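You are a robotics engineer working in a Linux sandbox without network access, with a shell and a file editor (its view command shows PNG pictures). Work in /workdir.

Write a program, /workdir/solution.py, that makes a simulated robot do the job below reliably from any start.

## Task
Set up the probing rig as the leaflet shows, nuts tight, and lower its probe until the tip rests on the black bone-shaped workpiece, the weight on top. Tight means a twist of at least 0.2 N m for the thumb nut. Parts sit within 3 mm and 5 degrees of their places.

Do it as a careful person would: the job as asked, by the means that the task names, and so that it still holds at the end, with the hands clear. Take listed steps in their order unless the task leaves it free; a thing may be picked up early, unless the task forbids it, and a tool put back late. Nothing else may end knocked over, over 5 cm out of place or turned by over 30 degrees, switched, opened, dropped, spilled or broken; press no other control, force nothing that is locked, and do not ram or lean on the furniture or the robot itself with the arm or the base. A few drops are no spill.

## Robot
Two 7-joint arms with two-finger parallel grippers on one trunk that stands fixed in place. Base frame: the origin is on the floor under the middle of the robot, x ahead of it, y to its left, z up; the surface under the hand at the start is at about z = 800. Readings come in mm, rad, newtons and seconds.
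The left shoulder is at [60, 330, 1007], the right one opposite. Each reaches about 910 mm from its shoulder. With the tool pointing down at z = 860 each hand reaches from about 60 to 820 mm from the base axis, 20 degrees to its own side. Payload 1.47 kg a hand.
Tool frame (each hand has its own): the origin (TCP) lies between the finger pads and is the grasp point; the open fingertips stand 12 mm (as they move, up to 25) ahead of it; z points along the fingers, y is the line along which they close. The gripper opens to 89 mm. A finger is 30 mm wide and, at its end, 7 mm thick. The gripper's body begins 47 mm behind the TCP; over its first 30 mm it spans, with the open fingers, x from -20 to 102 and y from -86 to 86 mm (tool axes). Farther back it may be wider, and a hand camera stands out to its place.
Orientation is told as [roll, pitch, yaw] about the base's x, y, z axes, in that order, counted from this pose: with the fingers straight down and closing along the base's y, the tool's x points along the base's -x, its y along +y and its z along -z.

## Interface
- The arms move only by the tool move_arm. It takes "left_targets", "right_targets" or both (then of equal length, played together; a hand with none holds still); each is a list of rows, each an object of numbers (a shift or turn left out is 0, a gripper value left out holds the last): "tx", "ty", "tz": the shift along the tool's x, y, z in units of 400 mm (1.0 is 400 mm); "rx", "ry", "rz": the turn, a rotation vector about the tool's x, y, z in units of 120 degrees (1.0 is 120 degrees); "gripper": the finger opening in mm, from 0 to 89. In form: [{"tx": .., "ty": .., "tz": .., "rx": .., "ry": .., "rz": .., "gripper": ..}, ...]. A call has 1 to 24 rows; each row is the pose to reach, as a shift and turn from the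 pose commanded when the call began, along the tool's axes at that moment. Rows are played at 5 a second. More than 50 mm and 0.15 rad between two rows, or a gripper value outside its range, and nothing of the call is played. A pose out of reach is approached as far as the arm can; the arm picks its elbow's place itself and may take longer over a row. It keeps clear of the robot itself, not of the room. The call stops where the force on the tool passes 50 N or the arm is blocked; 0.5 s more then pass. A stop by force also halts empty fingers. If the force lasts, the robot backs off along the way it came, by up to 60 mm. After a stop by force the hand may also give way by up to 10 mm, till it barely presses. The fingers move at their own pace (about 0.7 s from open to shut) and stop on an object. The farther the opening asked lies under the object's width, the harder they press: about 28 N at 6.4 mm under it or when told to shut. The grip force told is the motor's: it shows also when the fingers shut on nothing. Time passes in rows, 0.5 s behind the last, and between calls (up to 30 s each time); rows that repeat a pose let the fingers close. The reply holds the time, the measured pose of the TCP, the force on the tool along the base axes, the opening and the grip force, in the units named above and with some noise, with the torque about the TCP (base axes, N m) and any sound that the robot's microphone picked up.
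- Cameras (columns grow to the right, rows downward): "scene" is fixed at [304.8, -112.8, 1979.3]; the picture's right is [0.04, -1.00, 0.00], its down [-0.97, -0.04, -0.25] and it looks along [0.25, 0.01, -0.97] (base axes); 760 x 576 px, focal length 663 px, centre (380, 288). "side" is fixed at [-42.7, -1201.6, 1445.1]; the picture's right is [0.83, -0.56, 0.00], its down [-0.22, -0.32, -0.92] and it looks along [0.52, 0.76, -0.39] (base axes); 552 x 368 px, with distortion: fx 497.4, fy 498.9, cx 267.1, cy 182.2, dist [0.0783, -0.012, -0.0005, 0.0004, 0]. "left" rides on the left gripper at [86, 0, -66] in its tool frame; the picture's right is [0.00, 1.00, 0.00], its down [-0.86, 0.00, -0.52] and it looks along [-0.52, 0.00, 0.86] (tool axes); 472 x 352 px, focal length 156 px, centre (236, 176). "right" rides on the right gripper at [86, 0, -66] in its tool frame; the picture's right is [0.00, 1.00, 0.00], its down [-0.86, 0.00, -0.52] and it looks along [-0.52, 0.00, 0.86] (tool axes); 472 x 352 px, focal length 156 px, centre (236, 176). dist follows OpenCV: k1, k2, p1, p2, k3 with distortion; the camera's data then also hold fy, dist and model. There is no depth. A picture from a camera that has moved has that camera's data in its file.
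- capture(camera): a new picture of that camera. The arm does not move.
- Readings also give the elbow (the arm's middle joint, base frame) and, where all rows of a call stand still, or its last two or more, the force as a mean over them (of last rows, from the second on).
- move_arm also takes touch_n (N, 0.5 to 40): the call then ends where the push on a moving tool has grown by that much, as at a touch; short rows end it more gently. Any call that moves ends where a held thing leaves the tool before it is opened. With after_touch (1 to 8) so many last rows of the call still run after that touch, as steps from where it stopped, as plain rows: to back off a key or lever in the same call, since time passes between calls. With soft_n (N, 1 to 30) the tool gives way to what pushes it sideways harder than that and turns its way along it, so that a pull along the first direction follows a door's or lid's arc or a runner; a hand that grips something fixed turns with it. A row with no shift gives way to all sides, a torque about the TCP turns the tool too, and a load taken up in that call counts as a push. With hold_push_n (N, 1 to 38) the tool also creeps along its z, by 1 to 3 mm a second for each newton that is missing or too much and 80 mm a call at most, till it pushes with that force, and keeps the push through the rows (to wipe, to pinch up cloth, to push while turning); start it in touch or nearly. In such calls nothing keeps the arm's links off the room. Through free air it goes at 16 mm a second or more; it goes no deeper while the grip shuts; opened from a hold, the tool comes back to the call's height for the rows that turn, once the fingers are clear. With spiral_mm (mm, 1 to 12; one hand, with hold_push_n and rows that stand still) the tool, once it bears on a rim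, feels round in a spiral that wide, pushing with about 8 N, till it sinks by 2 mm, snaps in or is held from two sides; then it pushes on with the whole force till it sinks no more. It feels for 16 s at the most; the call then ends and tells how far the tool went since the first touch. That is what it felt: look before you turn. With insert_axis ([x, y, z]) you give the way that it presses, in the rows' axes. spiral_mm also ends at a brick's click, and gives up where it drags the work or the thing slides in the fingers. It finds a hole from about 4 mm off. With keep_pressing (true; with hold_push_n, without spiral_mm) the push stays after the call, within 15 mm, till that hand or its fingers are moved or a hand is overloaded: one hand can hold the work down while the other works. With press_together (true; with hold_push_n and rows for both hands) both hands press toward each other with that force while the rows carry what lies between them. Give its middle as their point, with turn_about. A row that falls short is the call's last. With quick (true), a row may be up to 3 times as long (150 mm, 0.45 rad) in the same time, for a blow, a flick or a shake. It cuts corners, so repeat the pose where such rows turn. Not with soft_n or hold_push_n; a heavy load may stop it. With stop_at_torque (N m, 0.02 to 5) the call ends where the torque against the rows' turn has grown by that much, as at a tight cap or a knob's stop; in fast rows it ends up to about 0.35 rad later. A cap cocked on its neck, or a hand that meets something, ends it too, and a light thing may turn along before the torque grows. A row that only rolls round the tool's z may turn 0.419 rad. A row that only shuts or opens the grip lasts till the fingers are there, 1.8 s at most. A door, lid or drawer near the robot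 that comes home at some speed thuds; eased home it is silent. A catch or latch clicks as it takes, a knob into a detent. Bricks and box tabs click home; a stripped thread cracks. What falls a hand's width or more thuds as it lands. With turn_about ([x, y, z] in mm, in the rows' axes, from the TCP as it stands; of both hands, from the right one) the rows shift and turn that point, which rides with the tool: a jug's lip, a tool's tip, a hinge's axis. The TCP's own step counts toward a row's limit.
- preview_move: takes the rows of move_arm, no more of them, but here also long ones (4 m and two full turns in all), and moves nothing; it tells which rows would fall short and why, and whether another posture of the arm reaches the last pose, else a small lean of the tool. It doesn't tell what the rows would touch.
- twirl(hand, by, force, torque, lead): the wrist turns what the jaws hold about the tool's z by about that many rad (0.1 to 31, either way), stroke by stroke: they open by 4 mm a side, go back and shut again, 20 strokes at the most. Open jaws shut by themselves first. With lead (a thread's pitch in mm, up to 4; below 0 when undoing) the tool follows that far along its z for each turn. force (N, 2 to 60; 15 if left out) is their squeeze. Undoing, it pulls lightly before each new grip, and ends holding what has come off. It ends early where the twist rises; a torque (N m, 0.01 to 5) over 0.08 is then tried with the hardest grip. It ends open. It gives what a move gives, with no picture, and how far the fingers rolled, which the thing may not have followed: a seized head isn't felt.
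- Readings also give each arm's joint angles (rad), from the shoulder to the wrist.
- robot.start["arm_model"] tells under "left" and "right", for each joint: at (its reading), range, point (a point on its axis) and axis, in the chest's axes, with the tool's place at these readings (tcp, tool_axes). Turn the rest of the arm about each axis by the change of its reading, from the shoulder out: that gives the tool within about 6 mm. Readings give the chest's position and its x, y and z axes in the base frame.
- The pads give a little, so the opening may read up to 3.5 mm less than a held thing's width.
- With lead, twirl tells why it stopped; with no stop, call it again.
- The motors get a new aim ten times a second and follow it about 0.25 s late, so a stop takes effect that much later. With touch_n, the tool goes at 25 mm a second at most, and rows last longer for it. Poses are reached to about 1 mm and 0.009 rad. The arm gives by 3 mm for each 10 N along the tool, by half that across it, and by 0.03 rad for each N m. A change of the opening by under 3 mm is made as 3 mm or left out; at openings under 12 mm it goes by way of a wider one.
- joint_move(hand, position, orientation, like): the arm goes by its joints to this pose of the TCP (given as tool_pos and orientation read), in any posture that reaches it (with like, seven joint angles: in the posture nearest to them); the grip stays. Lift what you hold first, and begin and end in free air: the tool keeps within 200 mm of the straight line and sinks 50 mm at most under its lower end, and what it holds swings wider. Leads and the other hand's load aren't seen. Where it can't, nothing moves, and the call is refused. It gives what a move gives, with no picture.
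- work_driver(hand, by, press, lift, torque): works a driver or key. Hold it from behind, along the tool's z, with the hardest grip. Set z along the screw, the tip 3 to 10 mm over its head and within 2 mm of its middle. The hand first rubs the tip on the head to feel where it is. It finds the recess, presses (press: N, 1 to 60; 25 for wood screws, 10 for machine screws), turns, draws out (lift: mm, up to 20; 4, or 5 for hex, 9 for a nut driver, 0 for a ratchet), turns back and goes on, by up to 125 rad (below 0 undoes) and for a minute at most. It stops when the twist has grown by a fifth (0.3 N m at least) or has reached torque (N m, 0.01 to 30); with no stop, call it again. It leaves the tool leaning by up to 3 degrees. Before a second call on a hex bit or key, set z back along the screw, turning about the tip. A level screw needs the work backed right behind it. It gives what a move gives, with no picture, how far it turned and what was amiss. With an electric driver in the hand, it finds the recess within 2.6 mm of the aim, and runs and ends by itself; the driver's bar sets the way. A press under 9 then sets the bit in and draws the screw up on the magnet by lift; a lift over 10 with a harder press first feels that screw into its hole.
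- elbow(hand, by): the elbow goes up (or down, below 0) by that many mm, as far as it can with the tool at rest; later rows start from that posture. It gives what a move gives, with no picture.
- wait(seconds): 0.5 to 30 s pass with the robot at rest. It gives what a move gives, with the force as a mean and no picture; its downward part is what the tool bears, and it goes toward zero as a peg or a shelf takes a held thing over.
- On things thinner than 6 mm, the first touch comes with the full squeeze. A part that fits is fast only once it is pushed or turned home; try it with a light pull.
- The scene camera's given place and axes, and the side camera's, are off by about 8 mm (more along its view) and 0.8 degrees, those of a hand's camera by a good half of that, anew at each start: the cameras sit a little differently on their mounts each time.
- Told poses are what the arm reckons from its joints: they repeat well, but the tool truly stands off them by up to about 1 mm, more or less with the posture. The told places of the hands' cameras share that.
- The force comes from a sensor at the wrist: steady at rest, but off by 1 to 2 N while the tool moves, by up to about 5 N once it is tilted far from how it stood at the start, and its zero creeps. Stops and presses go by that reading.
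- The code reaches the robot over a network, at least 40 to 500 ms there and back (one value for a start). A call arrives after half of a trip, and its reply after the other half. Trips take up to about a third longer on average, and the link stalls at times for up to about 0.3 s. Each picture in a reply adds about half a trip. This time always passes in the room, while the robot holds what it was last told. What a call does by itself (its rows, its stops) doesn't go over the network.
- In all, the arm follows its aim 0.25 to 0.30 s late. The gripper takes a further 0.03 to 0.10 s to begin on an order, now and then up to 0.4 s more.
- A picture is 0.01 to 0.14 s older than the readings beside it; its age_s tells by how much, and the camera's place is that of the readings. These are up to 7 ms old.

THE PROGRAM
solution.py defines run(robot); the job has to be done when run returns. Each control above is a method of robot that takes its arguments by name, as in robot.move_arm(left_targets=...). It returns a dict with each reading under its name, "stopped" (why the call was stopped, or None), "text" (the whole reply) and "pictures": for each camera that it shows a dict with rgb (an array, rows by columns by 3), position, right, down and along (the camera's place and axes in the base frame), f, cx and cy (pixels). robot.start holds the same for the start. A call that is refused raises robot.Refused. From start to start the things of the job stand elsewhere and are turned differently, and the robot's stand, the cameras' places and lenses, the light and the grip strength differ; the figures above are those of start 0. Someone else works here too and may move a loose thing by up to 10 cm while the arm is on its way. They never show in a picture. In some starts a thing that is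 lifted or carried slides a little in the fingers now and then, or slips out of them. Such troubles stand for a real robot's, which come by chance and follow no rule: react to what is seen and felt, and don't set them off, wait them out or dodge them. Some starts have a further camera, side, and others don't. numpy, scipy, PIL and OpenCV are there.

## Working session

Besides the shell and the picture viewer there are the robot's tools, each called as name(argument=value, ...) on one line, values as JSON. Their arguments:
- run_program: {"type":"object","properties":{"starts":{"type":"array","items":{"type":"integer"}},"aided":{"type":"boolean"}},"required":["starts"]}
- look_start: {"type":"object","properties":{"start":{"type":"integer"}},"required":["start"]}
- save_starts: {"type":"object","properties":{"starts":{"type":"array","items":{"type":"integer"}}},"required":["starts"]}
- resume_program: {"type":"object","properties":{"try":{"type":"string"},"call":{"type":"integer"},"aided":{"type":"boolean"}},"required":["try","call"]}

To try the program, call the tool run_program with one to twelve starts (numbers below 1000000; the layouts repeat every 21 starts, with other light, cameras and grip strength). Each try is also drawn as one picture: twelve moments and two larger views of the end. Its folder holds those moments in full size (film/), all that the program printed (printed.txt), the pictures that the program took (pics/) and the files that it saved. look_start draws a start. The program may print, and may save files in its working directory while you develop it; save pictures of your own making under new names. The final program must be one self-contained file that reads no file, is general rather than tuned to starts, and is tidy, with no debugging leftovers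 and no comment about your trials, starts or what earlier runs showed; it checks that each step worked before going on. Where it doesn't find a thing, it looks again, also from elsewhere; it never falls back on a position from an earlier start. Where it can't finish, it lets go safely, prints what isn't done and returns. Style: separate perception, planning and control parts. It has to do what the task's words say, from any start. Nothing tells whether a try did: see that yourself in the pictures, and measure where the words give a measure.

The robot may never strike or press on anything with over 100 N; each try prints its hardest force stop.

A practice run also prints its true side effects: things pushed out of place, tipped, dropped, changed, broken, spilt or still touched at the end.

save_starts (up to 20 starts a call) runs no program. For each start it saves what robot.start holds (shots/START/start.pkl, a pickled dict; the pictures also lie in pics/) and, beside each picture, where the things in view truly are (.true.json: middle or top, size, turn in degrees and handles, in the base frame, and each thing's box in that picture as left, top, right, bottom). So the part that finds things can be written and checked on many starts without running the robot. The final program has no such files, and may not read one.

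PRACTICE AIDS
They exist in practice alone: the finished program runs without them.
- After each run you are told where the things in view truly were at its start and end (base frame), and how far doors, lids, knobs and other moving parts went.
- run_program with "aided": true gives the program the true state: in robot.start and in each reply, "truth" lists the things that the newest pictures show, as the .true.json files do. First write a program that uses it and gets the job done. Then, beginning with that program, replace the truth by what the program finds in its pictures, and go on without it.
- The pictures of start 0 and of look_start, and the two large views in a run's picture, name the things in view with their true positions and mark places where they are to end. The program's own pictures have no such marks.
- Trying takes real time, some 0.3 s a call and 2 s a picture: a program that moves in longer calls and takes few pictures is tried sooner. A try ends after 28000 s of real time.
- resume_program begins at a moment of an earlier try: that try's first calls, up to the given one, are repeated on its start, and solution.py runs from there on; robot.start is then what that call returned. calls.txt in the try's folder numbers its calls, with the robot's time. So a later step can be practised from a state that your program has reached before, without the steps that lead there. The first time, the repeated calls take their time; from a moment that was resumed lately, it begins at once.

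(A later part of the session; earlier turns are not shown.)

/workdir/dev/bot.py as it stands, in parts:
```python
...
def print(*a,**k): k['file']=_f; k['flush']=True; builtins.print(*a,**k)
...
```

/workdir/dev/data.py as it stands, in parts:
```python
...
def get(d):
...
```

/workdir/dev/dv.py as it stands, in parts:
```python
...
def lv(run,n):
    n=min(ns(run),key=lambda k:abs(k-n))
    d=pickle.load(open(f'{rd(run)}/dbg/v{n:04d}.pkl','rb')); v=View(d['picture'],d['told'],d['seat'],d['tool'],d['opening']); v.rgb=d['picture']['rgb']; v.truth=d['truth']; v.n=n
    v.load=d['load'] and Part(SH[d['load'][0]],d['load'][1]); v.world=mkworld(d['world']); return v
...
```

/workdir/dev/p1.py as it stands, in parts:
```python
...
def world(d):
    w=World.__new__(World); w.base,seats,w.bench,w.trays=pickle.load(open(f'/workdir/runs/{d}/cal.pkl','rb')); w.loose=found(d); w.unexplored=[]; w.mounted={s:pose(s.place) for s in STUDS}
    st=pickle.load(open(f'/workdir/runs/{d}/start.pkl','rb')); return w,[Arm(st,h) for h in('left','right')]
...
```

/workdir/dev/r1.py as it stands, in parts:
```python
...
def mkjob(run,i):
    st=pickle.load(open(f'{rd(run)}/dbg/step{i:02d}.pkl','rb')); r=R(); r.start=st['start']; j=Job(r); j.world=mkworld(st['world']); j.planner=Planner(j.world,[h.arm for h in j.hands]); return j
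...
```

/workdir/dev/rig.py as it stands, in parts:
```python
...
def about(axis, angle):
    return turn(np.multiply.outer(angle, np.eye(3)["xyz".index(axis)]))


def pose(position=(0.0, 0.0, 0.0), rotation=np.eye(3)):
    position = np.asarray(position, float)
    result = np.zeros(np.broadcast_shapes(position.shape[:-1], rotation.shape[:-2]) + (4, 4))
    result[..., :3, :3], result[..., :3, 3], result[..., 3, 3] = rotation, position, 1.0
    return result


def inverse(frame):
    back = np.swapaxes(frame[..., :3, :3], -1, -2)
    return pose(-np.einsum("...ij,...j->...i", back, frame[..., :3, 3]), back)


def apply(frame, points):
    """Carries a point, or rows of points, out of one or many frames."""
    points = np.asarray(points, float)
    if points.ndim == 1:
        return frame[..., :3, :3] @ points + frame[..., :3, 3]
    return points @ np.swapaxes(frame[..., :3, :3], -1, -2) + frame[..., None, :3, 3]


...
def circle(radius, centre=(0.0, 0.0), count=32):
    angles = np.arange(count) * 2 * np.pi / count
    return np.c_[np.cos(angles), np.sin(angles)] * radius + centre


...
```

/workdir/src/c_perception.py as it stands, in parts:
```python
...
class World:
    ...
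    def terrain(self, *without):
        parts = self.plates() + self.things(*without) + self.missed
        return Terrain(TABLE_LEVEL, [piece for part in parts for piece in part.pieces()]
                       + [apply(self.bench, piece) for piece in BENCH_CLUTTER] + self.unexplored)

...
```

```bash
cd /workdir && cat src/f_job.py; cat dev/epi.py
```

```text
# ======================================================================================================================
# The job
# ======================================================================================================================

# Vantages are (turn from straight ahead, distance, lean); sights and areas are told for the bench's left side.
BASE_VANTAGES = [(0.0, 260.0, 0.3), (-2.2, 190.0, 0.0), (-1.2, 190.0, 0.5), (0.0, 190.0, 0.0), (1.2, 190.0, 0.5),
                 (2.2, 190.0, 0.0)]
WIDE_VANTAGES = [(-2.0, 190.0, 0.1), (-0.8, 190.0, 0.4), (0.0, 220.0, 0.0), (0.8, 190.0, 0.4), (2.0, 190.0, 0.1)]
CLOSE_VANTAGES = [(-1.3, 135.0, 0.25), (0.0, 135.0, 0.1), (1.3, 135.0, 0.25)]
TRAY_SIGHTS = [(-110, 190), (-10, 190), (85, 190), (85, 330), (-10, 330), (-110, 330), (-110, 470), (-10, 470), (85, 470)]
OUTER_SIGHTS = [(40, 560), (-130, 580), (-270, 500), (-270, 340), (-270, 180), (-270, 30), (-130, 30), (10, 30), (140, 60)]
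TRAY_AREA, WHOLE_AREA = ((-200.0, 150.0), (60.0, 600.0)), ((-370.0, 200.0), (-40.0, 660.0))
MOST_SETBACKS, MOST_ACTIONS = 9, 45


class Job:
    """Carries out the leaflet's steps, one hand at a time."""

    def __init__(self, robot):
        self.robot = robot
        self.troubles = (Setback, robot.Refused)
        self.hands = [Hand(robot, "left"), Hand(robot, "right")]
        self.hand = self.hands[0]
        self.world = self.planner = self.move = self.stance = None
        self.tightened, self.base_drawn = [], False

    def take_turn(self, hand):
        """Gets the other hand out of the way."""
        for other in self.hands:
            if other is not hand:
                other.park(self.world.terrain())
        self.hand = hand
        return hand

    # Looking

    def take_bearings(self):
        """Finds the bench, the base, the true seats of the hands' cameras, the trays and the parts."""
        for overview in self.overviews():
            try:
                self.world = World(overview)
                for side, hand in enumerate(self.hands):
                    self.survey_side(side, self.find_base(self.take_turn(hand)))
            except self.troubles as trouble:
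                print(f"Looking again: {trouble}")
                continue
            self.world.unexplored = []
            self.planner = Planner(self.world, [hand.arm for hand in self.hands])
            return
        raise Setback("the bench and the base were not made out")

    def overviews(self):
        """Views of the whole bench: from the scene camera, then from each hand held high."""
        unknown = Terrain(TABLE_LEVEL + 170.0, [])
        for looker in (None, *self.hands, None):
            for hand in self.hands:
                hand.park(unknown)
            if looker:
                looker.look_from(unknown, np.array([560.0, 0.0, TABLE_LEVEL]), [(0.0, 430.0, 0.3)])
            camera = looker.name if looker else "scene"
            picture = self.robot.capture(camera=camera)["pictures"][camera]
            yield View(picture, told_camera(picture))

    def find_base(self, hand):
        """Looks at the base from all round, which also shows how the hand's camera sits."""
        world = self.world
        hand.seat = np.eye(4)
        views = hand.look_from(world.terrain(), world.base[:3, 3], BASE_VANTAGES)
        if len(views) < 3:
            raise Setback("the base is out of reach")
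        first = find_print(views[0], world.base, 35.0, np.radians([-3.0, 0.0, 3.0, 177.0, 180.0, 183.0]))
        guess = pose([*first.pose[:2, 3], world.base[2, 3]], about("z", heading(first.pose)))
        fits = [first] + [find_print(view, guess, 25.0, np.zeros(1)) for view in views[1:]]
        sightings = [(view, found) for view, found in zip(views, fits) if found.support > 0.3]
        if len(sightings) < 3:
            raise Setback("the base's pattern was not made out")
        world.base, hand.seat = calibrate(sightings, guess)
        for view in views:
            view.correct(hand.seat)
        return views

    def look_over(self, side, sights):
        hand, terrain, views = self.take_turn(self.hands[side]), self.world.terrain(), []
        for k, (x, y) in enumerate(sights):
            target = apply(self.world.bench, [x, (1 - 2 * side) * y, 10.0])
            views += hand.look_from(terrain, target, [(1.0 if k % 2 else -1.0, 180.0, 0.1)])
        return views

    def survey_side(self, side, views):
        """Finds one tray and the parts that belong on it, looking further afield for any that are not near it."""
        world = self.world
        views = views + self.look_over(side, TRAY_SIGHTS)
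        world.trays[side] = find_plate(TRAY, views, world.bench @ pose([*TRAY_PLACES[side], 0.0]), 70.0, 0.15).pose
        if side == 0:
            world.bench = find_plate(BOARD, views, world.bench, 45.0, 0.05).pose
        else:
            world.missed.append(world.probe_in_tube())
        for sights, area in (([], TRAY_AREA), (OUTER_SIGHTS, WHOLE_AREA)):
            if any(world.lacking(shape) for shape in TRAY_PARTS[side]):
                views += self.look_over(side, sights)
                for shape in TRAY_PARTS[side]:
                    world.search(shape, views, world.table_points(side, area))
        world.clear_missed(STEPS[0], views)

    def look_round(self, spot, vantages):
        """Views of a spot by the nearer hand, and by the other if those are too few."""
        views = []
        for hand in sorted(self.hands, key=lambda hand: apart(hand.arm.shoulder, spot) - 60.0 * (hand is self.hand)):
            if len(views) < 3:
                views += self.take_turn(hand).look_from(self.world.terrain(), spot, vantages)
        if not views:
            raise Setback("a place cannot be looked at")
        return views

    def examine(self, step, part):
        """Finds a doubtful part anew in close views."""
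        part.examined = True
        views = self.look_round(part.centre, CLOSE_VANTAGES)
        self.world.miss(part)
        self.world.review(step, views, part.centre, 35.0)

    def sweep(self, step):
        """Searches the whole table for a step's part, at last also taking faint signs and parts that lie on others."""
        world = self.world
        with world.unsure_of(apply(world.bench, at_height(TABLE_OUTLINE, 0.0))[:, :2], step):
            self.hand.rise(world.terrain())
            sides = [self.look_over(side, TRAY_SIGHTS + OUTER_SIGHTS) for side in range(2)]
        for (least, on_top), (side, views) in itertools.product(
                [(World.SURE, False), (World.LIKELY, False), (World.LIKELY, True), (0.26, False)], enumerate(sides)):
            if not world.at_hand(step.shape):
                world.search(step.shape, views, world.table_points(side, WHOLE_AREA), least, on_top)
        world.clear_missed(step, sides[0] + sides[1])
        if not world.at_hand(step.shape):
            raise Setback(f"the {step.shape.name} was not found", world.goal(step)[:3, 3])

    # Handling

    def draw_base_near(self):
        """Drags the base a little way by one of its studs if that stud's nut could not be turned where it stands."""
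        world, move = self.world, self.planner.drawing_near()
        if move is None:
            return
        hand = self.take_turn(self.hands[move.arm])
        hand.grip(move.width + 2 * PICK_GAP)
        over = hand.lift_to_clear(move.pick.tool, world.base[2, 3] + STUD_HEIGHT)
        hand.hover(world.terrain(), move.pick, over)
        hand.glide(raised(move.pick.tool, over))
        hand.glide(move.pick.tool)
        hand.grip(0.0)
        hand.feel(shifted(hand.aim, move.target.frame[:3, 3] - move.source.frame[:3, 3]), 25.0)
        hand.grip(move.width + 2 * PICK_GAP)
        hand.glide(raised(hand.aim, over))
        self.recover(STEPS[0], world.base[:3, 3])

    def pick(self, hand, part, move):
        """Takes a part, after two looks on the way down have shown that it is where it was."""
        world, self.stance = self.world, move.pick
        relative = inverse(part.pose) @ move.pick.tool
        hand.grip(move.width + PICK_GAP)
        over = hand.lift_to_clear(move.pick.tool, part.skin[:, 2].max())
        hand.hover(world.terrain(), move.pick, over + 35.0)
        views = []
        for _ in range(2):
            views.append(hand.look())
            neighbours = [other for other in world.loose if not other.examined and other is not part]
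            for missing in world.gone(neighbours, views) if world.follow_part(part, views) else [part]:
                world.miss(missing)
                raise Setback(f"the {missing.shape.name} is not where it was", missing.centre)
            hand.glide(raised(part.pose @ relative, over))
        tool = part.pose @ relative
        if hand.feel(tool):
            hand.line(raised(hand.aim, 0.7))
        short = inverse(hand.tool) @ tool
        if short[2, 3] > 5.0 or not hand.take(Part(part.shape, shifted(move.hold, short[:3, 3] * [1.0, 0.0, 1.0])), move.width):
            world.miss(part)
            if hand.opening < 3.0:
                world.decoys.append(part)
            raise Setback(f"the fingers did not get hold of the {part.shape.name}", part.centre)
        world.loose.remove(part)
        hand.rise(world.terrain(), max(20.0, move.source.depth + 8.0))

    def carry(self, hand, move):
        """Brings the load over its target and checks how it sits in the fingers; gives the views taken on the way down."""
        self.stance = move.place
        hand.hover(self.world.terrain(), move.place, move.target.depth + 45.0)
        views = [hand.look()]
        hand.glide(raised(move.place.tool, move.target.depth + 20.0))
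        views.append(hand.look())
        hand.load.pose = self.world.follow_load(hand.load, views, move.pick.tool[2, :3])
        return views

    def put_down(self, hand, move):
        world, shape = self.world, hand.load.shape
        self.carry(hand, move)
        tool = move.placing(move.target.frame, hand.load.pose)
        hand.glide(raised(tool, move.target.depth + 12.0))
        hand.feel(raised(tool, -4.0), 2.5, 1.5)
        world.loose.append(Part(shape, settled(shape, hand.tool @ hand.load.pose, world.ground()), examined=True))
        hand.let_go()
        hand.rise(world.terrain(), 20.0)

    def mount(self, hand, move, step):
        """Sets the load in its place, and looks whether it stays there."""
        world = self.world
        views = self.carry(hand, move)
        if not world.follow_base(views, hand.load):
            raise Setback("the base is not where it was", world.base[:3, 3])
        world.follow_mates(step, views, hand.load)
        tool = move.placing(world.goal(step), hand.load.pose)
        hand.glide(raised(tool, step.stroke + 12.0))
        hand.slide_home(raised(tool, step.thread), step.stroke - step.thread)
        if step.thread:
            hand.screw(max(0.0, ROLL_RANGE - hand.rolled))
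        placed = Part(step.shape, raised(world.goal(step), step.thread))
        world.missed.append(placed)
        hand.let_go()
        views = [hand.look()]
        hand.rise(world.terrain(), 35.0)
        views.append(hand.look())
        world.follow_base(views)
        found = world.find_on_place(step, views)
        if found.support < World.PRESENT or not world.in_place(step, found.pose):
            raise Setback(f"the {step.shape.name} is not seen in its place", world.goal(step)[:3, 3])
        world.missed.remove(placed)
        world.mounted[step] = inverse(world.base) @ found.pose

    def tighten(self, step):
        """Screws a nut down to its seat and makes it tight."""
        world = self.world
        move = self.planner.screwing(step)
        hand, self.stance = self.take_turn(self.hands[move.arm]), move.place
        hand.grip(NUT_OPENING)
        hand.hover(world.terrain(), move.place, 45.0)
        if not world.follow_base([hand.look()]):
            raise Setback("the base is not where it was", world.base[:3, 3])
        tool = move.placing(world.goal(step), move.hold)
        hand.glide(raised(tool, 25.0))
        hand.glide(tool)
        hand.run_down(tool[:3, 3], step.thread)
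        hand.glide(raised(hand.aim, 30.0))
        hand.grip(0.0)
        top = apply(world.goal(step), NUT.height * UP) - finger_reach(0.0) * tool[:3, 2]
        twist = 0.0
        for _ in range(3):
            if twist < 1.3 * TIGHT:
                twist = max(twist, hand.wring(top))
        if twist < 1.1 * TIGHT:
            raise Setback(f"the nut bore only {twist:.2f} N m")
        world.mounted[step] = pose(step.place)
        self.tightened.append(step)
        hand.rise(world.terrain(), 20.0)

    # Getting on

    def finished(self, step):
        return bool(self.world) and step in self.world.mounted and (not step.thread or step in self.tightened)

    def advance(self, step):
        """Does the next thing that the step needs."""
        world, self.stance = self.world, None
        if step in world.mounted:
            self.tighten(step)
        elif world.doubtful():
            self.examine(step, min(world.doubtful(), key=lambda part: apart(part.centre, self.hand.tool[:3, 3])))
        elif not self.base_drawn:
            self.base_drawn = True
            self.draw_base_near()
        elif not world.at_hand(step.shape):
            self.sweep(step)
        else:
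            part, self.move, direct = self.planner.next_move(step)
            hand = self.take_turn(self.hands[self.move.arm])
            self.pick(hand, part, self.move)
            if direct:
                self.mount(hand, self.move, step)
            else:
                self.put_down(hand, self.move)

    def unload(self):
        """Sets aside what the hand holds or, if that fails, sets it down where it is."""
        hand = self.hand
        try:
            hand.loosen()
            if hand.load:
                depth = -self.world.terrain().headroom(apply(hand.tool, hand.load.skin), 9.0)
                hand.rise(self.world.terrain(), depth + 10.0)
                self.put_down(hand, self.planner.cut_short(self.move))
        except self.troubles:
            if hand.load:
                hand.set_down()

    def recover(self, step, spot):
        """Frees the hand, and finds anew what lies round the spot where something went wrong."""
        world = self.world
        spot = np.r_[spot[:2], world.ground().height(spot) + 15.0]
        self.unload()
        with world.unsure_of(circle(140.0, spot[:2]), step):
            self.hand.rise(world.terrain())
            views = self.look_round(spot, WIDE_VANTAGES)
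        world.review(step, views, spot, 150.0)

    def do(self, step):
        """Works at a step until it is finished, starting afresh after each setback."""
        setbacks, spot = 0, None
        for _ in range(MOST_ACTIONS):
            try:
                if spot is not None:
                    self.recover(step, spot)
                    spot = None
                if self.finished(step):
                    return
                self.advance(step)
            except self.troubles as trouble:
                setbacks += 1
                if setbacks > MOST_SETBACKS:
                    raise
                print(f"Trying again: {trouble}")
                if self.stance:
                    self.planner.shunned.append(self.stance.tool)
                if spot is None:
                    spot = getattr(trouble, "spot", None)
                    spot = self.hand.tool[:3, 3] if spot is None else spot
        raise Setback(f"the {step.shape.name} did not get to its place")

    def retire(self):
        """Lets go of anything that is still held, and takes the hands clear."""
        try:
            self.unload()
            self.hand.rise(self.world.terrain())
            for hand in sorted(self.hands, key=lambda hand: hand is not self.hand):
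                hand.park(self.world.terrain())
        except self.troubles as trouble:
            print(f"The hands may not be clear: {trouble}")


def run(robot):
    job = Job(robot)
    try:
        job.take_bearings()
        for step in STEPS:
            job.do(step)
    except job.troubles as trouble:
        print(f"Giving up: {trouble}")
    if job.world:
        job.retire()
    left = [f"tightening of a {step.shape.name}" if job.world and step in job.world.mounted else step.shape.name
            for step in STEPS if not job.finished(step)]
    print("Not done: " + ", ".join(left) if left else "The rig is set up.")
import pickle,time,traceback,os,sys,json
np.set_printoptions(precision=2,suppress=True,linewidth=220)
_real_run = run
_SH={s.name:s for s in (DOWEL,ROUND,BALL,COLUMN,NUT,BUSH,PROBE,WEIGHT,BONE,BOW,BRIDGE)}
_NM={'locating dowel':DOWEL,'bone-shaped workpiece':BONE,'bowed workpiece':BOW,'round workpiece':ROUND,'datum ball':BALL,'bridge column':COLUMN,'probe bridge':BRIDGE,'guide bush':BUSH,'plunger probe':PROBE,'probe weight':WEIGHT}
_ALL=list(STUDS)+STEPS
def run(robot):
    logf=open('log.txt','w'); D=dict(n=0,t=0,truth=None,pic=0,cpu=time.process_time(),depth=0); os.makedirs('dbg',exist_ok=True)
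    def log(*a): print(f"[{D['n']} {D['t']:.0f}s c{time.process_time()-D['cpu']:.0f}]",*a,file=logf,flush=True)
    G=globals(); G['_log']=log
    cfg=json.load(open('/workdir/cfg.json')) if os.path.exists('/workdir/cfg.json') else {}
    state=None
    if robot.start['t']>1 and cfg.get('resume'):
        state=pickle.load(open(cfg['resume'],'rb')); D['n']=state['n']
    start=dict(state['start']) if state else robot.start
    if state: start.update({k:v for k,v in robot.start.items() if k not in('pictures','arm_model')})
    class Rec:
        Refused=robot.Refused
        def __getattr__(s,name):
            def f(**k):
                D['n']+=1
                try: r=getattr(robot,name)(**k)
                except robot.Refused as e: log('NOTE REFUSED',name,str(e)[:20]); raise
                if name=='capture':
                    D['pic']+=1; D['truth']=r.get('truth'); D['rgb']=r['pictures'][k['camera']]
                else: D['t']=r['t']
                return r
            return f
    Rec.start=start
    _call=Hand.call
    def call(self,control,aim,**k):
        try: st=_call(self,control,aim,**k)
        except Setback: log(self.name[0],control[:5],'slip at',self.tool[:3,3].round(1),f'w{self.opening:.1f}'); raise
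        T=self.tool; r=self.reply
        o={a:(np.round(b,2) if a!='hand' else b) for a,b in k.items() if 'targets' not in a and a not in('position','orientation','like','hand','seconds')}
        rows=k.get(self.name+'_targets')
        log(self.name[0],control[:5],len(rows) if rows else '',*[f'{a}={b}' for a,b in o.items()],'at',T[:3,3].round(1),'err',(T[:3,3]-aim[:3,3]).round(1),(turn_vector(T[:3,:3]@aim[:3,:3].T)*1000).round(0),'F',self.read('contact_force').round(1),f'w{self.opening:.1f}',f"Tz{self.read('wrist_torque')[2]:.2f} j{self.joints[6]:.1f}" if 'stop_at_torque' in k or 'hold_push_n' in k else '',('STOP '+str(st).split('hand):')[-1].split(';')[0].replace('the force on the tool changed by as much as was asked','touch')) if st else '',('\n      '+' | '.join(l for l in r['text'].split('\n') if not l.startswith(('t:','left_','right_','chest')))[:900]+f" torque {self.read('wrist_torque')}") if control=='twirl' or 'spiral_mm' in k or 'sound' in r['text'] or 'heard' in r['text'] else '')
        return st
    Hand.call=call
    _look=Hand.look
    def look(self):
        v=_look(self); v.n=D['n']; v.rgb=D['rgb']['rgb']; v.truth=D['truth']
        pickle.dump(dict(picture=D['rgb'],told=v.told,seat=self.seat,tool=v.tool,opening=v.opening,truth=D['truth'],load=self.load and (self.load.shape.name,self.load.pose),world=snap_world(D['job'].world)),open(f"dbg/v{D['n']:04d}.pkl",'wb'))
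        return v
    Hand.look=look
    def terr(shape,P):
        if not D['truth']: return ''
        if shape in(BASE_PRINT,):
            T=[t for t in D['truth'] if 'base' in t['name']]
            return f"TRUTH {(P[:2,3]-T[0]['centre'][:2]).round(1)} yaw {np.degrees(heading(P)):.2f}/{T[0]['yaw']}" if T else ''
        T=[t for t in D['truth'] if _NM.get(t['name']) is shape]
        if not T: return ''
        c=apply(P,[0,0,shape.height/2]) if shape.round else apply(P,shape.anchor)
        t=min(T,key=lambda t:np.linalg.norm(c-t['centre'])); return f"TRUTH {(c-t['centre']).round(1)} tilt {np.degrees(tilt(P)):.1f}/{t['tilt']}"
    _fit=fit
    def fit_(shape,frame,views,*a,**k):
        f=_fit(shape,frame,views,*a,**k); who=sys._getframe(1).f_code.co_name
        if who=='refit_resting': who=sys._getframe(2).f_code.co_name
        if who not in('refine','judged','find_plate','follow_tray') and (who!='gone' or f.support<.3 and f.seen>60):
            log('  fit',who,shape.name[:6],f'sup {f.support:.2f} seen {f.seen:.0f}','moved',(apply(f.pose,shape.anchor)-apply(frame,shape.anchor)).round(1),(turn_vector(f.pose[:3,:3]@frame[:3,:3].T)*1000).round(0),terr(shape,f.pose))
        return f
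    G['fit']=fit_
    def snap_world(w):
        return w and dict(base=w.base,bench=w.bench,trays=list(w.trays),loose=[(p.shape.name,p.pose,p.support,p.examined) for p in w.loose],decoys=[(p.shape.name,p.pose) for p in w.decoys],missed=[(p.shape.name,p.pose) for p in w.missed],mounted={_ALL.index(s):P for s,P in w.mounted.items()},unexplored=w.unexplored)
    def found(w): return ' '.join(f'{p.shape.name[:4]} {p.centre.round(0)} t{np.degrees(tilt(p.pose)):.0f} {p.support:.2f};' for p in w.loose).replace('. ',' ').replace('.]',']')
    _do=Job.do
    def do(self,step):
        if self.finished(step): return
        i=STEPS.index(step); log('=== STEP',i,step.shape.name)
        pickle.dump(dict(n=D['n'],start={k:v for k,v in start.items() if k!='truth'},world=snap_world(self.world),hands=[(h.seat,h.mount,h.aim) for h in self.hands],hand=self.hands.index(self.hand),tightened=[_ALL.index(s) for s in self.tightened]),open(f'dbg/step{i:02d}.pkl','wb'))
        if i>cfg.get('last',99): raise SystemExit
        return _do(self,step)
    Job.do=do
    _plan=Planner.next_move
    def plan(self,step):
        r=_plan(self,step); part,m,direct=r[:3]; L=lambda T:np.degrees(np.arccos(-T[2,2]))*np.sign(T[2,0]+1e-3)
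        log('PLAN',part.shape.name,part.centre.round(0),f'tilt {np.degrees(tilt(part.pose)):.0f} sup {part.support:.2f}','LR'[m.arm],f'cost {m.cost:.1f} grasp {m.source.grasps.costs[m.grasp]:.2f} lean {L(m.pick.tool):.0f}>{L(m.place.tool):.0f}','direct' if direct else ('via' if part.shape is step.shape else 'asi'),m.target.frame[:3,3].round(0),round(np.degrees(tilt(m.target.frame))))
        return r
    Planner.next_move=plan
    _rev=World.review
    def rev(self,step,views,spot,reach):
        before=list(self.loose); _rev(self,step,views,spot,reach)
        log('REVIEW',spot.round(0),reach,len(views),'views; new:',*[f'{p.shape.name[:4]} {p.centre.round(0)} t{np.degrees(tilt(p.pose)):.0f} {p.support:.2f} {terr(p.shape,p.pose)};' for p in self.loose if p not in before],'lacking',[s.name[:4] for s in PART_SHAPES if self.lacking(s)])
    World.review=rev
    _fl=World.follow_load
    def fl(self,load,views,up):
        P=_fl(self,load,views,up); T=views[-1].tool
        if P is not load.pose: log('NOTE slid',(apply(T@P,load.shape.anchor)-apply(T@load.pose,load.shape.anchor)).round(1),round(gap(P,load.pose)[1]*1000))
        log('  load',terr(load.shape,T@P)); return P
    World.follow_load=fl
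    _wr=Hand.wring
    def wr(self,top):
        t=_wr(self,top); log(f'NOTE twist {t:.2f}'); return t
    Hand.wring=wr
    _sw=Job.sweep
    def sw(self,step):
        log('NOTE sweep'); _sw(self,step); log('FOUND',found(self.world))
    Job.sweep=sw
    _tb=Job.take_bearings
    def tb(self):
        D['job']=self
        if not state:
            _tb(self); log('FOUND',found(self.world),'lacking',[s.name[:4] for s in PART_SHAPES if self.world.lacking(s)]); return
        s=state['world']; w=self.world=World.__new__(World); w.base,w.bench,w.trays,w.unexplored=s['base'],s['bench'],s['trays'],s['unexplored']
        w.loose=[Part(_SH[n],*r) for n,*r in s['loose']]; w.decoys=[Part(_SH[n],P) for n,P in s['decoys']]; w.missed=[Part(_SH[n],P) for n,P in s.get('missed',[])]; self.base_drawn=len(s['mounted'])>2; w.mounted={_ALL[i]:P for i,P in s['mounted'].items()}
        for h,(seat,mount,aim) in zip(self.hands,state['hands']): h.seat,h.mount,h.aim=seat,mount,aim
        self.planner=Planner(w,[h.arm for h in self.hands]); self.hand=self.hands[state['hand']]; self.tightened=[_ALL[i] for i in state['tightened']]
    Job.take_bearings=tb
    _si=Setback.__init__
    def si(self,*a): log('SETBACK',a[0]); _si(self,*a)
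    Setback.__init__=si
    import builtins
    G['print']=lambda *a,**k: builtins.print(*a,**k) if k or not str(a[0]).startswith('Trying') else None
    try: _real_run(Rec())
    except SystemExit: pass
    except Exception: traceback.print_exc(); traceback.print_exc(file=logf)
    log('END')
```

```bash
cd /workdir && cat lg.py dev/r1.py dev/dv.py; grep -n -A22 "=== STEP 0" runs/020_start2/log.txt | cut -c1-200 | head -60
```

```text
import sys,glob,re
def err(l):
    m=re.search(r'TRUTH \[([^\]]*)\]',l)
    return max(abs(float(x)) for x in m.group(1).split()) if m else 0
for d in sorted(glob.glob(f'runs/{sys.argv[1]}*')):
    print('#####',d); L=open(d+'/log.txt').read().split('\n'); mode=sys.argv[2] if len(sys.argv)>2 else 's'
    if mode in('s','S'):
        out=''
        for l in L:
            n=l[1:].split(' ')[0]
            if '=== STEP' in l: out+='\n'+l.split('STEP')[1][:9]+f'@{n}'
            elif 'PLAN' in l: out+=' '+re.sub(r'.*tilt (\d+) sup \S+ (\w) cost (\S+) grasp \S+ lean (\S+) (.{3}).*',r'[t\1 \2\3 \4 \5]',l).replace(' 0>0 dir','').replace(' dir','').replace('t0 ','')
            elif 'SETBACK' in l: out+=f' !{n} '+l.split('SETBACK')[1][:70]
            elif 'spiral' in l: out+=f' spiral@{n}'
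            elif 'NOTE' in l: out+=f' {n}:'+l.split('NOTE')[1][:90]
            elif 'Error' in l: out+=' '+l[:100]
            elif ' END' in l: out+='\n'+l
            elif mode=='S' and ' fit ' in l and err(l)>2.5: out+=f" {l.split()[4][:9]}@{n}e{err(l):.0f}"
        print(out[1:])
    else:
        a,b=int(sys.argv[2]),int(sys.argv[3]); on=False
        for l in L:
            if l.startswith('['): on=a<=int(l[1:].split(' ')[0])<=b
            if on and ' wait ' not in l and not('joint' in l and 'STOP' not in l and len(sys.argv)<5): print(re.sub(r' +',' ',re.sub(r'^\[(\d+) \S+ \S+\]',r'\1',l)).replace('[ ','[').replace(' ]',']').replace('touch_n=','t').replace('move_','m').replace('. ',' ').replace('.]',']')[:260])
from dv import *
class R: Refused=KeyError
def mkjob(run,i):
    st=pickle.load(open(f'{rd(run)}/dbg/step{i:02d}.pkl','rb')); r=R(); r.start=st['start']; j=Job(r); j.world=mkworld(st['world']); j.planner=Planner(j.world,[h.arm for h in j.hands]); return j
def show(j,step):
    t=time.time(); part,m,direct=j.planner.next_move(step); L=lambda T:np.degrees(np.arccos(-T[2,2]))*np.sign(T[2,0]+1e-3)
    print(part.shape.name,part.centre.round(0),f'tilt {np.degrees(tilt(part.pose)):.0f}','LR'[m.arm],f'cost {m.cost:.1f} lean {L(m.pick.tool):.0f}>{L(m.place.tool):.0f}',direct,'depth %.0f'%m.source.depth,'%.1fs'%(time.time()-t)); return part,m,direct
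if __name__=='__main__':
    j=mkjob(sys.argv[1],int(sys.argv[2])); show(j,STEPS[int(sys.argv[2])])
from rig import *
import rig,pickle,glob,sys,time,os
from data import draw,zoom,NAMES,SH
from vw import sheet
np.set_printoptions(precision=2,suppress=True,linewidth=200)
ALL=list(STUDS)+STEPS
if os.path.exists('/workdir/pics/a.png'): os.remove('/workdir/pics/a.png')
def mkworld(s):
    w=World.__new__(World); w.base,w.bench,w.trays,w.unexplored=s['base'],s['bench'],s['trays'],s['unexplored']; w.decoys=[Part(SH[n],P) for n,P in s.get('decoys',[])]; w.missed=[Part(SH[n],P) for n,P in s.get('missed',[])]
    w.loose=[Part(SH[n],*r) for n,*r in s['loose']]; w.mounted={ALL[i]:P for i,P in s['mounted'].items()}; return w
def rd(run): return sorted(glob.glob(f'/workdir/runs/{run}*'))[0]
def lv(run,n):
    n=min(ns(run),key=lambda k:abs(k-n))
    d=pickle.load(open(f'{rd(run)}/dbg/v{n:04d}.pkl','rb')); v=View(d['picture'],d['told'],d['seat'],d['tool'],d['opening']); v.rgb=d['picture']['rgb']; v.truth=d['truth']; v.n=n
    v.load=d['load'] and Part(SH[d['load'][0]],d['load'][1]); v.world=mkworld(d['world']); return v
def ns(run): return [int(f[-8:-4]) for f in sorted(glob.glob(f'{rd(run)}/dbg/v*.pkl'))]
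def items(v): return [(p.shape,p.pose) for p in v.world.things()]+([(v.load.shape,v.tool@v.load.pose,(0,0,255))] if v.load else [])
if __name__=='__main__':
    run=sys.argv[1]; mode=sys.argv[2]; ims=[]
    for n in map(int,sys.argv[3:]):
        v=lv(run,n)
        if mode[0]=='h': ims.append(zoom(v,items(v) if mode=='h' else [],apply(v.tool,[0,0,25.]),55,400))
        else: ims.append(draw(v,items(v) if mode=='f' else [],1.5))
    sheet(ims,min(len(ims),3 if mode[0]=='h' else 2),'a.png')
102:[119 193s c33] === STEP 0 dowel
103-[120 215s c33] r joint  at [ 549.6 -157.5  876.3] err [ 0.  -0.2  0.1] [ 3. -2.  2.] F [-0.3  0.   0.3] w88.8   
104-[121 216s c33] r wait  at [ 549.6 -157.5  876.3] err [ 0.  -0.2  0.1] [ 3. -2.  2.] F [-0.5  0.1  0.1] w88.8   
105-[123 220s c33] r joint  at [ 531.6 -215.6  883.1] err [ 0.4 -0.3 -0.6] [-2.  1.  2.] F [-0.2  0.2  0.1] w88.8   
106-[124 222s c33] r wait  at [ 531.6 -215.6  883.1] err [ 0.4 -0.3 -0.6] [-2.  1.  2.] F [-0.3  0.2 -0.1] w88.8   
107-[126 225s c33] r joint  at [ 574.6 -248.7  885. ] err [0.1 0.3 0.2] [-2.  2. -1.] F [-0.3  0.1 -0.1] w88.8   
108-[127 226s c33] r wait  at [ 574.8 -248.9  885.1] err [0.3 0.1 0.3] [-2.  2. -3.] F [-0.1  0.   0. ] w88.8   
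109-[128 226s c33]   fit _fit_base base p sup 0.74 seen 3815 moved [ 0.9  0.4 -0. ] [ 0. -0.  0.] TRUTH [0.9 1.4] yaw -14.03/-14.0
110-[128 226s c34] REVIEW [ 576. -204.  827.] 35.0 3 views; new: prob [ 576. -205.  827.] t91 0.57 TRUTH [-0.5  0.8  1. ] tilt 91.0/90; lacking []
111-[129 229s c34] r joint  at [ 299.9 -480.  1080. ] err [-0.1  0.   0. ] [ 2. -7.  1.] F [-0.2  0.1  0. ] w88.8   
112-[130 232s c34] l joint  at [725.9 176.9 868. ] err [ 0.1 -0.5  0.2] [ 2. -3. -0.] F [-0.3 -0.1 -0.2] w88.8   
113-[131 233s c34] l wait  at [725.8 177.3 868.1] err [-0.  -0.1  0.3] [ 2. -3.  4.] F [-0.2 -0.2 -0.3] w88.8   
114-[133 236s c34] l joint  at [680.4 137.2 925.3] err [ 0.1  0.  -0. ] [ 1.  3. -0.] F [-0.3 -0.2 -0.3] w88.8   
115-[134 238s c34] l joint  at [680.3 137.9 875.4] err [0.  0.7 0.1] [ 1.  4. -0.] F [-0.3 -0.3 -0.5] w88.8   
116-[135 239s c34] l wait  at [680.5 137.6 875.4] err [0.2 0.4 0.1] [ 1.  3. -0.] F [-0.2 -0.4  0. ] w88.8   
117-[137 242s c34] l joint  at [694.9  78.5 867.3] err [-0.1  0.3 -0.5] [ 0.  4. -1.] F [-0.4  0.  -0.2] w88.8   
118-[138 243s c34] l wait  at [694.9  78.6 867.4] err [-0.1  0.4 -0.4] [ 0.  4. -3.] F [-0.1 -0.1 -0.2] w88.8   
119-[139 243s c34] REVIEW [724. 124. 819.] 35.0 3 views; new: bowe [724. 123. 819.] t12 0.74 TRUTH [0.9 1.3 0.2] tilt 11.6/13; lacking []
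120-[140 247s c35] l joint  at [ 563.9  386.6 1049.2] err [-0.1  0.2 -0.2] [-1. -1. -3.] F [ 0.1 -0.2 -0.2] w88.8   
121-[141 249s c35] l joint  at [ 299.3  480.2 1080.1] err [-0.7  0.2  0.1] [-4. -2.  2.] F [-0.1 -0.2 -0.2] w88.8   
122-[142 251s c35] r move_ 2 at [ 300.  -479.9 1080. ] err [0.  0.1 0. ] [-2.  2.  1.] F [ 0.  -0.1  0.2] w31.5   
123-[143 254s c35] r joint  at [701.5 -43.5 960.1] err [0.  1.2 0.3] [-2. -1. -0.] F [0.1 0.  0.4] w31.5   
124-[144 255s c35] r move_ 3 touch_n=8.0 at [701.7 -44.7 947.9] err [0.2 0.  0.1] [-0.  0.  0.] F [-0.2 -0.1  0.1] w31.5   
```

```bash
cd /workdir && python3 lg.py 020_start2 144 165; grep -n -B6 -A3 "touch_n=25" runs/020_start7/log.txt | cut -c1-200; grep -i "stud\|base" runs/020_start2/printed.txt | head; ls runs/020_start2
```

```text
##### runs/020_start2
144 r m 3 t8.0 at [701.7 -44.7 947.9] err [0.2 0 0.1] [-0 0 0] F [-0.2 -0.1 0.1] w31.5 
145 r m 14 t8.0 at [701.9 -44.5 878.9] err [0.4 0.2 0.2] [-0 0 -2] F [-0.2 0 0.3] w31.5 
146 r m 2 at [701.7 -44.3 878.9] err [0.2 0.4 0.2] [-0 0 0] F [-0.5 0.4 0.3] w8.1 
147 r m 16 t25.0 at [675.6 -57.9 879.2] err [3 -0.3 0.5] [-2 -5 -4] F [-0.1 -0.2 0] w0.0 STOP the held thing left the tool 
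148 r m 2 at [675.3 -57.7 879] err [-0.3 0.2 -0.2] [1 3 1] F [-0.3 0.2 0.3] w32.0 
149 r m 14 t8.0 at [675.2 -57.7 948.4] err [-0.4 0.2 0.1] [1 3 1] F [-0.2 0 0.1] w32.0 
150 r m 3 t12.0 at [675.4 -57.4 959.9] err [-0.2 0.5 -0.4] [1 3 1] F [-0.2 0.2 0.2] w32.0 
147-[170 277s c52] REVIEW [830. 477. 817.] 35.0 3 views; new: bone [830. 476. 818.] t7 0.81 TRUTH [0.2 0.5 0.5] tilt 6.8/7; lacking []
148-[171 280s c53] l move_ 2 at [788.5 442.1 866.1] err [-0.7  0.2 -0.4] [ 2.  0. -3.] F [-0.2  0.5  0.5] w31.4   
149-[172 282s c53] l joint  at [719.4  12.9 961.2] err [-0.3 -0.3  0.4] [ 4. -1.  0.] F [-0.3  1.1  0.3] w31.4   
150-[173 283s c53] l move_ 3 touch_n=8.0 at [719.5  13.4 948.5] err [-0.2  0.2 -0.3] [-0. -0.  4.] F [-0.2  0.1  0.1] w31.4   
151-[174 286s c53] l move_ 14 touch_n=8.0 at [720.   13.7 879.5] err [ 0.3  0.5 -0.2] [-0. -0.  4.] F [-0.6  0.8 -0.1] w31.4   
152-[175 288s c53] l move_ 2 at [719.8  13.5 879.3] err [ 0.1  0.3 -0.4] [ 1. -1.  4.] F [-1.   0.   0.2] w8.1   
153:[176 291s c53] l move_ 13 touch_n=25.0 at [697.3  24.3 879.6] err [ 0.3  0.2 -0.1] [-1. -1.  4.] F [-0.4  0.3  0. ] w0.0  STOP  the held thing left the tool 
154-[177 292s c53] l move_ 2 at [697.1  24.6 879.2] err [-0.2  0.3 -0.4] [0. 1. 0.] F [-0.2  0.3  0.2] w31.8   
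155-[178 296s c53] l move_ 14 touch_n=8.0 at [697.2  24.3 949.1] err [-0.1  0.   0.4] [0. 1. 0.] F [0.1 0.3 0. ] w31.8   
156-[179 297s c53] l move_ 3 touch_n=12.0 at [697.1  24.4 960.7] err [-0.2  0.1 -0. ] [0. 1. 0.] F [-0.2  0.3  0.4] w31.8   
calls.txt
dbg
film
film.png
log.txt
pics
printed.txt
solution.py
```

```bash
cd /workdir && cat > dev/top.py <<'X'
from r1 import *
def top(j,extra=(),name='a.png'):
    t=j.world.terrain(); m=t.maps[0.0]; im=cv2.applyColorMap(np.uint8(np.clip((m-800)**0.5*22,0,255)),cv2.COLORMAP_TURBO)
    px=lambda p:tuple(np.int32((np.asarray(p)[1::-1]-t.CORNER[::-1])/t.CELL).tolist())
    for h in j.hands:
        cv2.circle(im,px(h.arm.shoulder),int(690/t.CELL),(255,255,255),1)
    for p in extra: cv2.circle(im,px(p),3,(255,255,255),-1)
    cv2.imwrite('/workdir/pics/'+name,im[::-1,::-1][60:,60:-60])
if __name__=='__main__': top(mkjob(sys.argv[1],int(sys.argv[2])))
X
cd dev && python3 top.py 020_start7 9
```

```text
(no output)
```

View /workdir/pics/a.png

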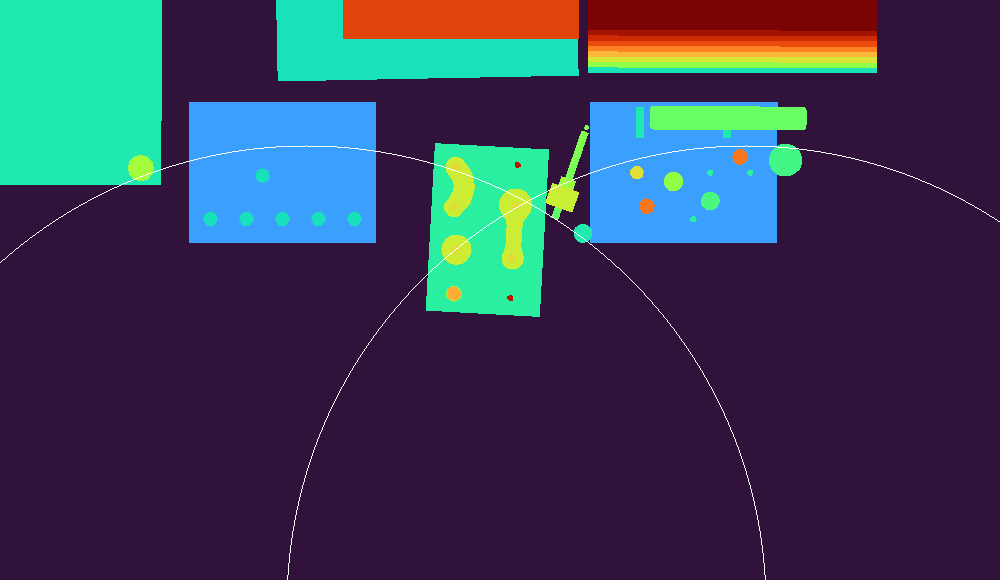

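```bash
cd /workdir/dev && cat > r2.py <<'X'
from dv import *
for run in sys.argv[1:]:
    v=lv(run,9999); T={t['name']:t for t in v.truth}
    b=[t for t in v.truth if 'base' in t['name']][0]
    B=pose(b['centre'],about('z',np.radians(b['yaw'])))
    print(run,v.n,*[f"{n.split()[-1]} {(apply(inverse(B),T[n]['centre'])-[0,40,0]).round(1)} t{T[n].get('tilt')};" for n in ('bone-shaped workpiece','probe bridge','guide bush','plunger probe','probe weight') if n in T])
X
python3 r2.py 020_start0 020_start2 020_start3; cd ..; python3 lg.py 020 | grep -A2 "^#\|^ 15" | grep "^#\|^ 1[56]" | cut -c1-200; grep -n "fit " runs/020_start[023]/log.txt | grep "prob\|weig\|guid" | grep -v "follow_part\|gone" | cut -c10-170
```

```text
020_start0 1185 workpiece [ -3.4  -0.1 -27. ] t0; bridge [-0.4 -1.  38. ] t0; bush [-0.4 -1.  46. ] t1; probe [-0.3 -2.  59. ] t2; weight [  0.7  -4.  123. ] t2;
020_start2 903 workpiece [ -3.6  -0.7 -27. ] t0; bridge [-0.7  0.  38. ] t0; bush [-0.7  0.  46. ] t1; probe [-0.5 -1.  59. ] t1; weight [  0.8  -1.7 123. ] t1;
020_start3 860 workpiece [ -3.2  -0.3 -27. ] t0; bridge [-0.1  0.3 38. ] t0; bush [-0.2 -0.7 46. ] t2; probe [ 0.7 -1.8 59. ] t2; weight [  0.4  -3.8 123. ] t2;
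##### runs/020_start0
 15 probe@961 [t91 R1.7 -1>90] !980  the base is not where it was [t90 R1.6 -5>85] !1026  the probe slipped [t89 R2.2 16>95] !1076  the base is not where it was [t90 R1.6 0>90] !1112  the probe is not
 16 weigh@1158 [R0.8]
##### runs/020_start1
 15 probe@823 [t97 R3.5 -30>95] !844  the base is not where it was [t90 R1.4 0>90]
 16 weigh@904 [t7 R1.0 5>10] spiral@925 !935  the weight is not seen in its place !949  there is no clear way for the arm !949  there is no clear way for the arm !949  there is no clear way for the ar
##### runs/020_start2
 15 probe@841 [t90 R2.0 -21>75] 854: REFUSED joint_move it found no way ther 857: REFUSED joint_move it found no way ther 858: REFUSED joint_move it found no way ther
 16 weigh@876 [R0.5]
##### runs/020_start3
 15 probe@806 [R0.2]
 16 weigh@834 [t9 R0.9 4>-5]
##### runs/020_start4
##### runs/020_start7
start0/log.txt:943:[961 1718s c165]   fit fit_mounted guide  sup 0.57 seen 225 moved [ 0.2  0.1 -1.3] [-6. -5.  0.] TRUTH [-0.5  0.3 -0.8] tilt 0.5/0
start0/log.txt:1028:[1048 1861s c169]   fit fit_mounted probe sup 0.11 seen 892 moved [-0.9 -0.2  0.2] [  4. -20.  -0.] TRUTH [114.7 143.9 170.7] tilt 1.2/90
start0/log.txt:1126:[1148 2028s c181]   fit fit_mounted guide  sup 0.45 seen 89 moved [ 0.1 -0.4 -0. ] [0. 0. 0.] TRUTH [-0.5  1.5 -0.8] tilt 0.4/0
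start0/log.txt:1136:[1158 2050s c182]   fit fit_mounted probe sup 0.55 seen 587 moved [ 0.7  0.8 -0.1] [  0. -42.  -0.] TRUTH [1.  0.5 1.4] tilt 2.4/2
start0/log.txt:1157:[1176 2076s c183]   fit fit_mounted probe sup 0.45 seen 393 moved [-1.8  1.7 -0.1] [-11.  23.  -0.] TRUTH [ 0.  -0.1  1.4] tilt 1.2/2
start0/log.txt:1166:[1185 2091s c183]   fit fit_mounted weight sup 0.63 seen 395 moved [-0.4  0.6 -1.4] [ -6. -31.   0.] TRUTH [-1.3 -0.7 -2.4] tilt 1.8/2
start2/log.txt:864:[841 1476s c74]   fit fit_mounted guide  sup 0.59 seen 261 moved [-0.6 -0.6 -0.8] [-19.  -6.  -0.] TRUTH [ 0.   0.7 -0.3] tilt 1.1/0
start2/log.txt:892:[866 1513s c76]   fit fit_mounted guide  sup 0.67 seen 155 moved [0.4 0.1 0. ] [ 0.  0. -0.] TRUTH [ 0.5  1.4 -0.3] tilt 1.1/0
start2/log.txt:902:[876 1535s c76]   fit fit_mounted probe sup 0.59 seen 526 moved [ 0.5 -1.1 -1.7] [12.  2.  0.] TRUTH [-0.1  1.6 -1.2] tilt 0.7/1
start2/log.txt:923:[894 1563s c77]   fit fit_mounted probe sup 0.55 seen 400 moved [-0.8 -0.7  0.1] [-23.  30.   0.] TRUTH [-2.1 -0.4 -1.1] tilt 1.9/1
start2/log.txt:932:[903 1577s c77]   fit fit_mounted weight sup 0.64 seen 367 moved [-0.4 -1.5 -1. ] [17. 18.  0.] TRUTH [-1.   0.1 -2. ] tilt 1.4/1
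start3/log.txt:836:[806 1423s c66]   fit fit_mounted guide  sup 0.62 seen 271 moved [-0.2 -0.3 -1. ] [ -1. -15.  -0.] TRUTH [-0.1  0.3 -0.5] tilt 0.9/0
start3/log.txt:857:[824 1453s c67]   fit fit_mounted guide  sup 0.61 seen 112 moved [-0.1  0.  -0. ] [-0.  0. -0.] TRUTH [-0.2 -0.1 -0.5] tilt 0.9/0
start3/log.txt:867:[834 1476s c68]   fit fit_mounted probe sup 0.65 seen 431 moved [ 0.2 -2.3 -0.4] [11. -5. -0.] TRUTH [ 0.1 -1.9  0.1] tilt 0.7/2
start3/log.txt:887:[851 1502s c69]   fit fit_mounted probe sup 0.62 seen 356 moved [ 0.2 -0.7 -0. ] [4. 4. 0.] TRUTH [ 0.5 -1.7  0. ] tilt 0.9/2
start3/log.txt:896:[860 1516s c69]   fit fit_mounted weight sup 0.66 seen 299 moved [ 1.  -1.6 -0.9] [34. 13.  0.] TRUTH [ 0.5 -1.6 -1.9] tilt 2.1/2
```

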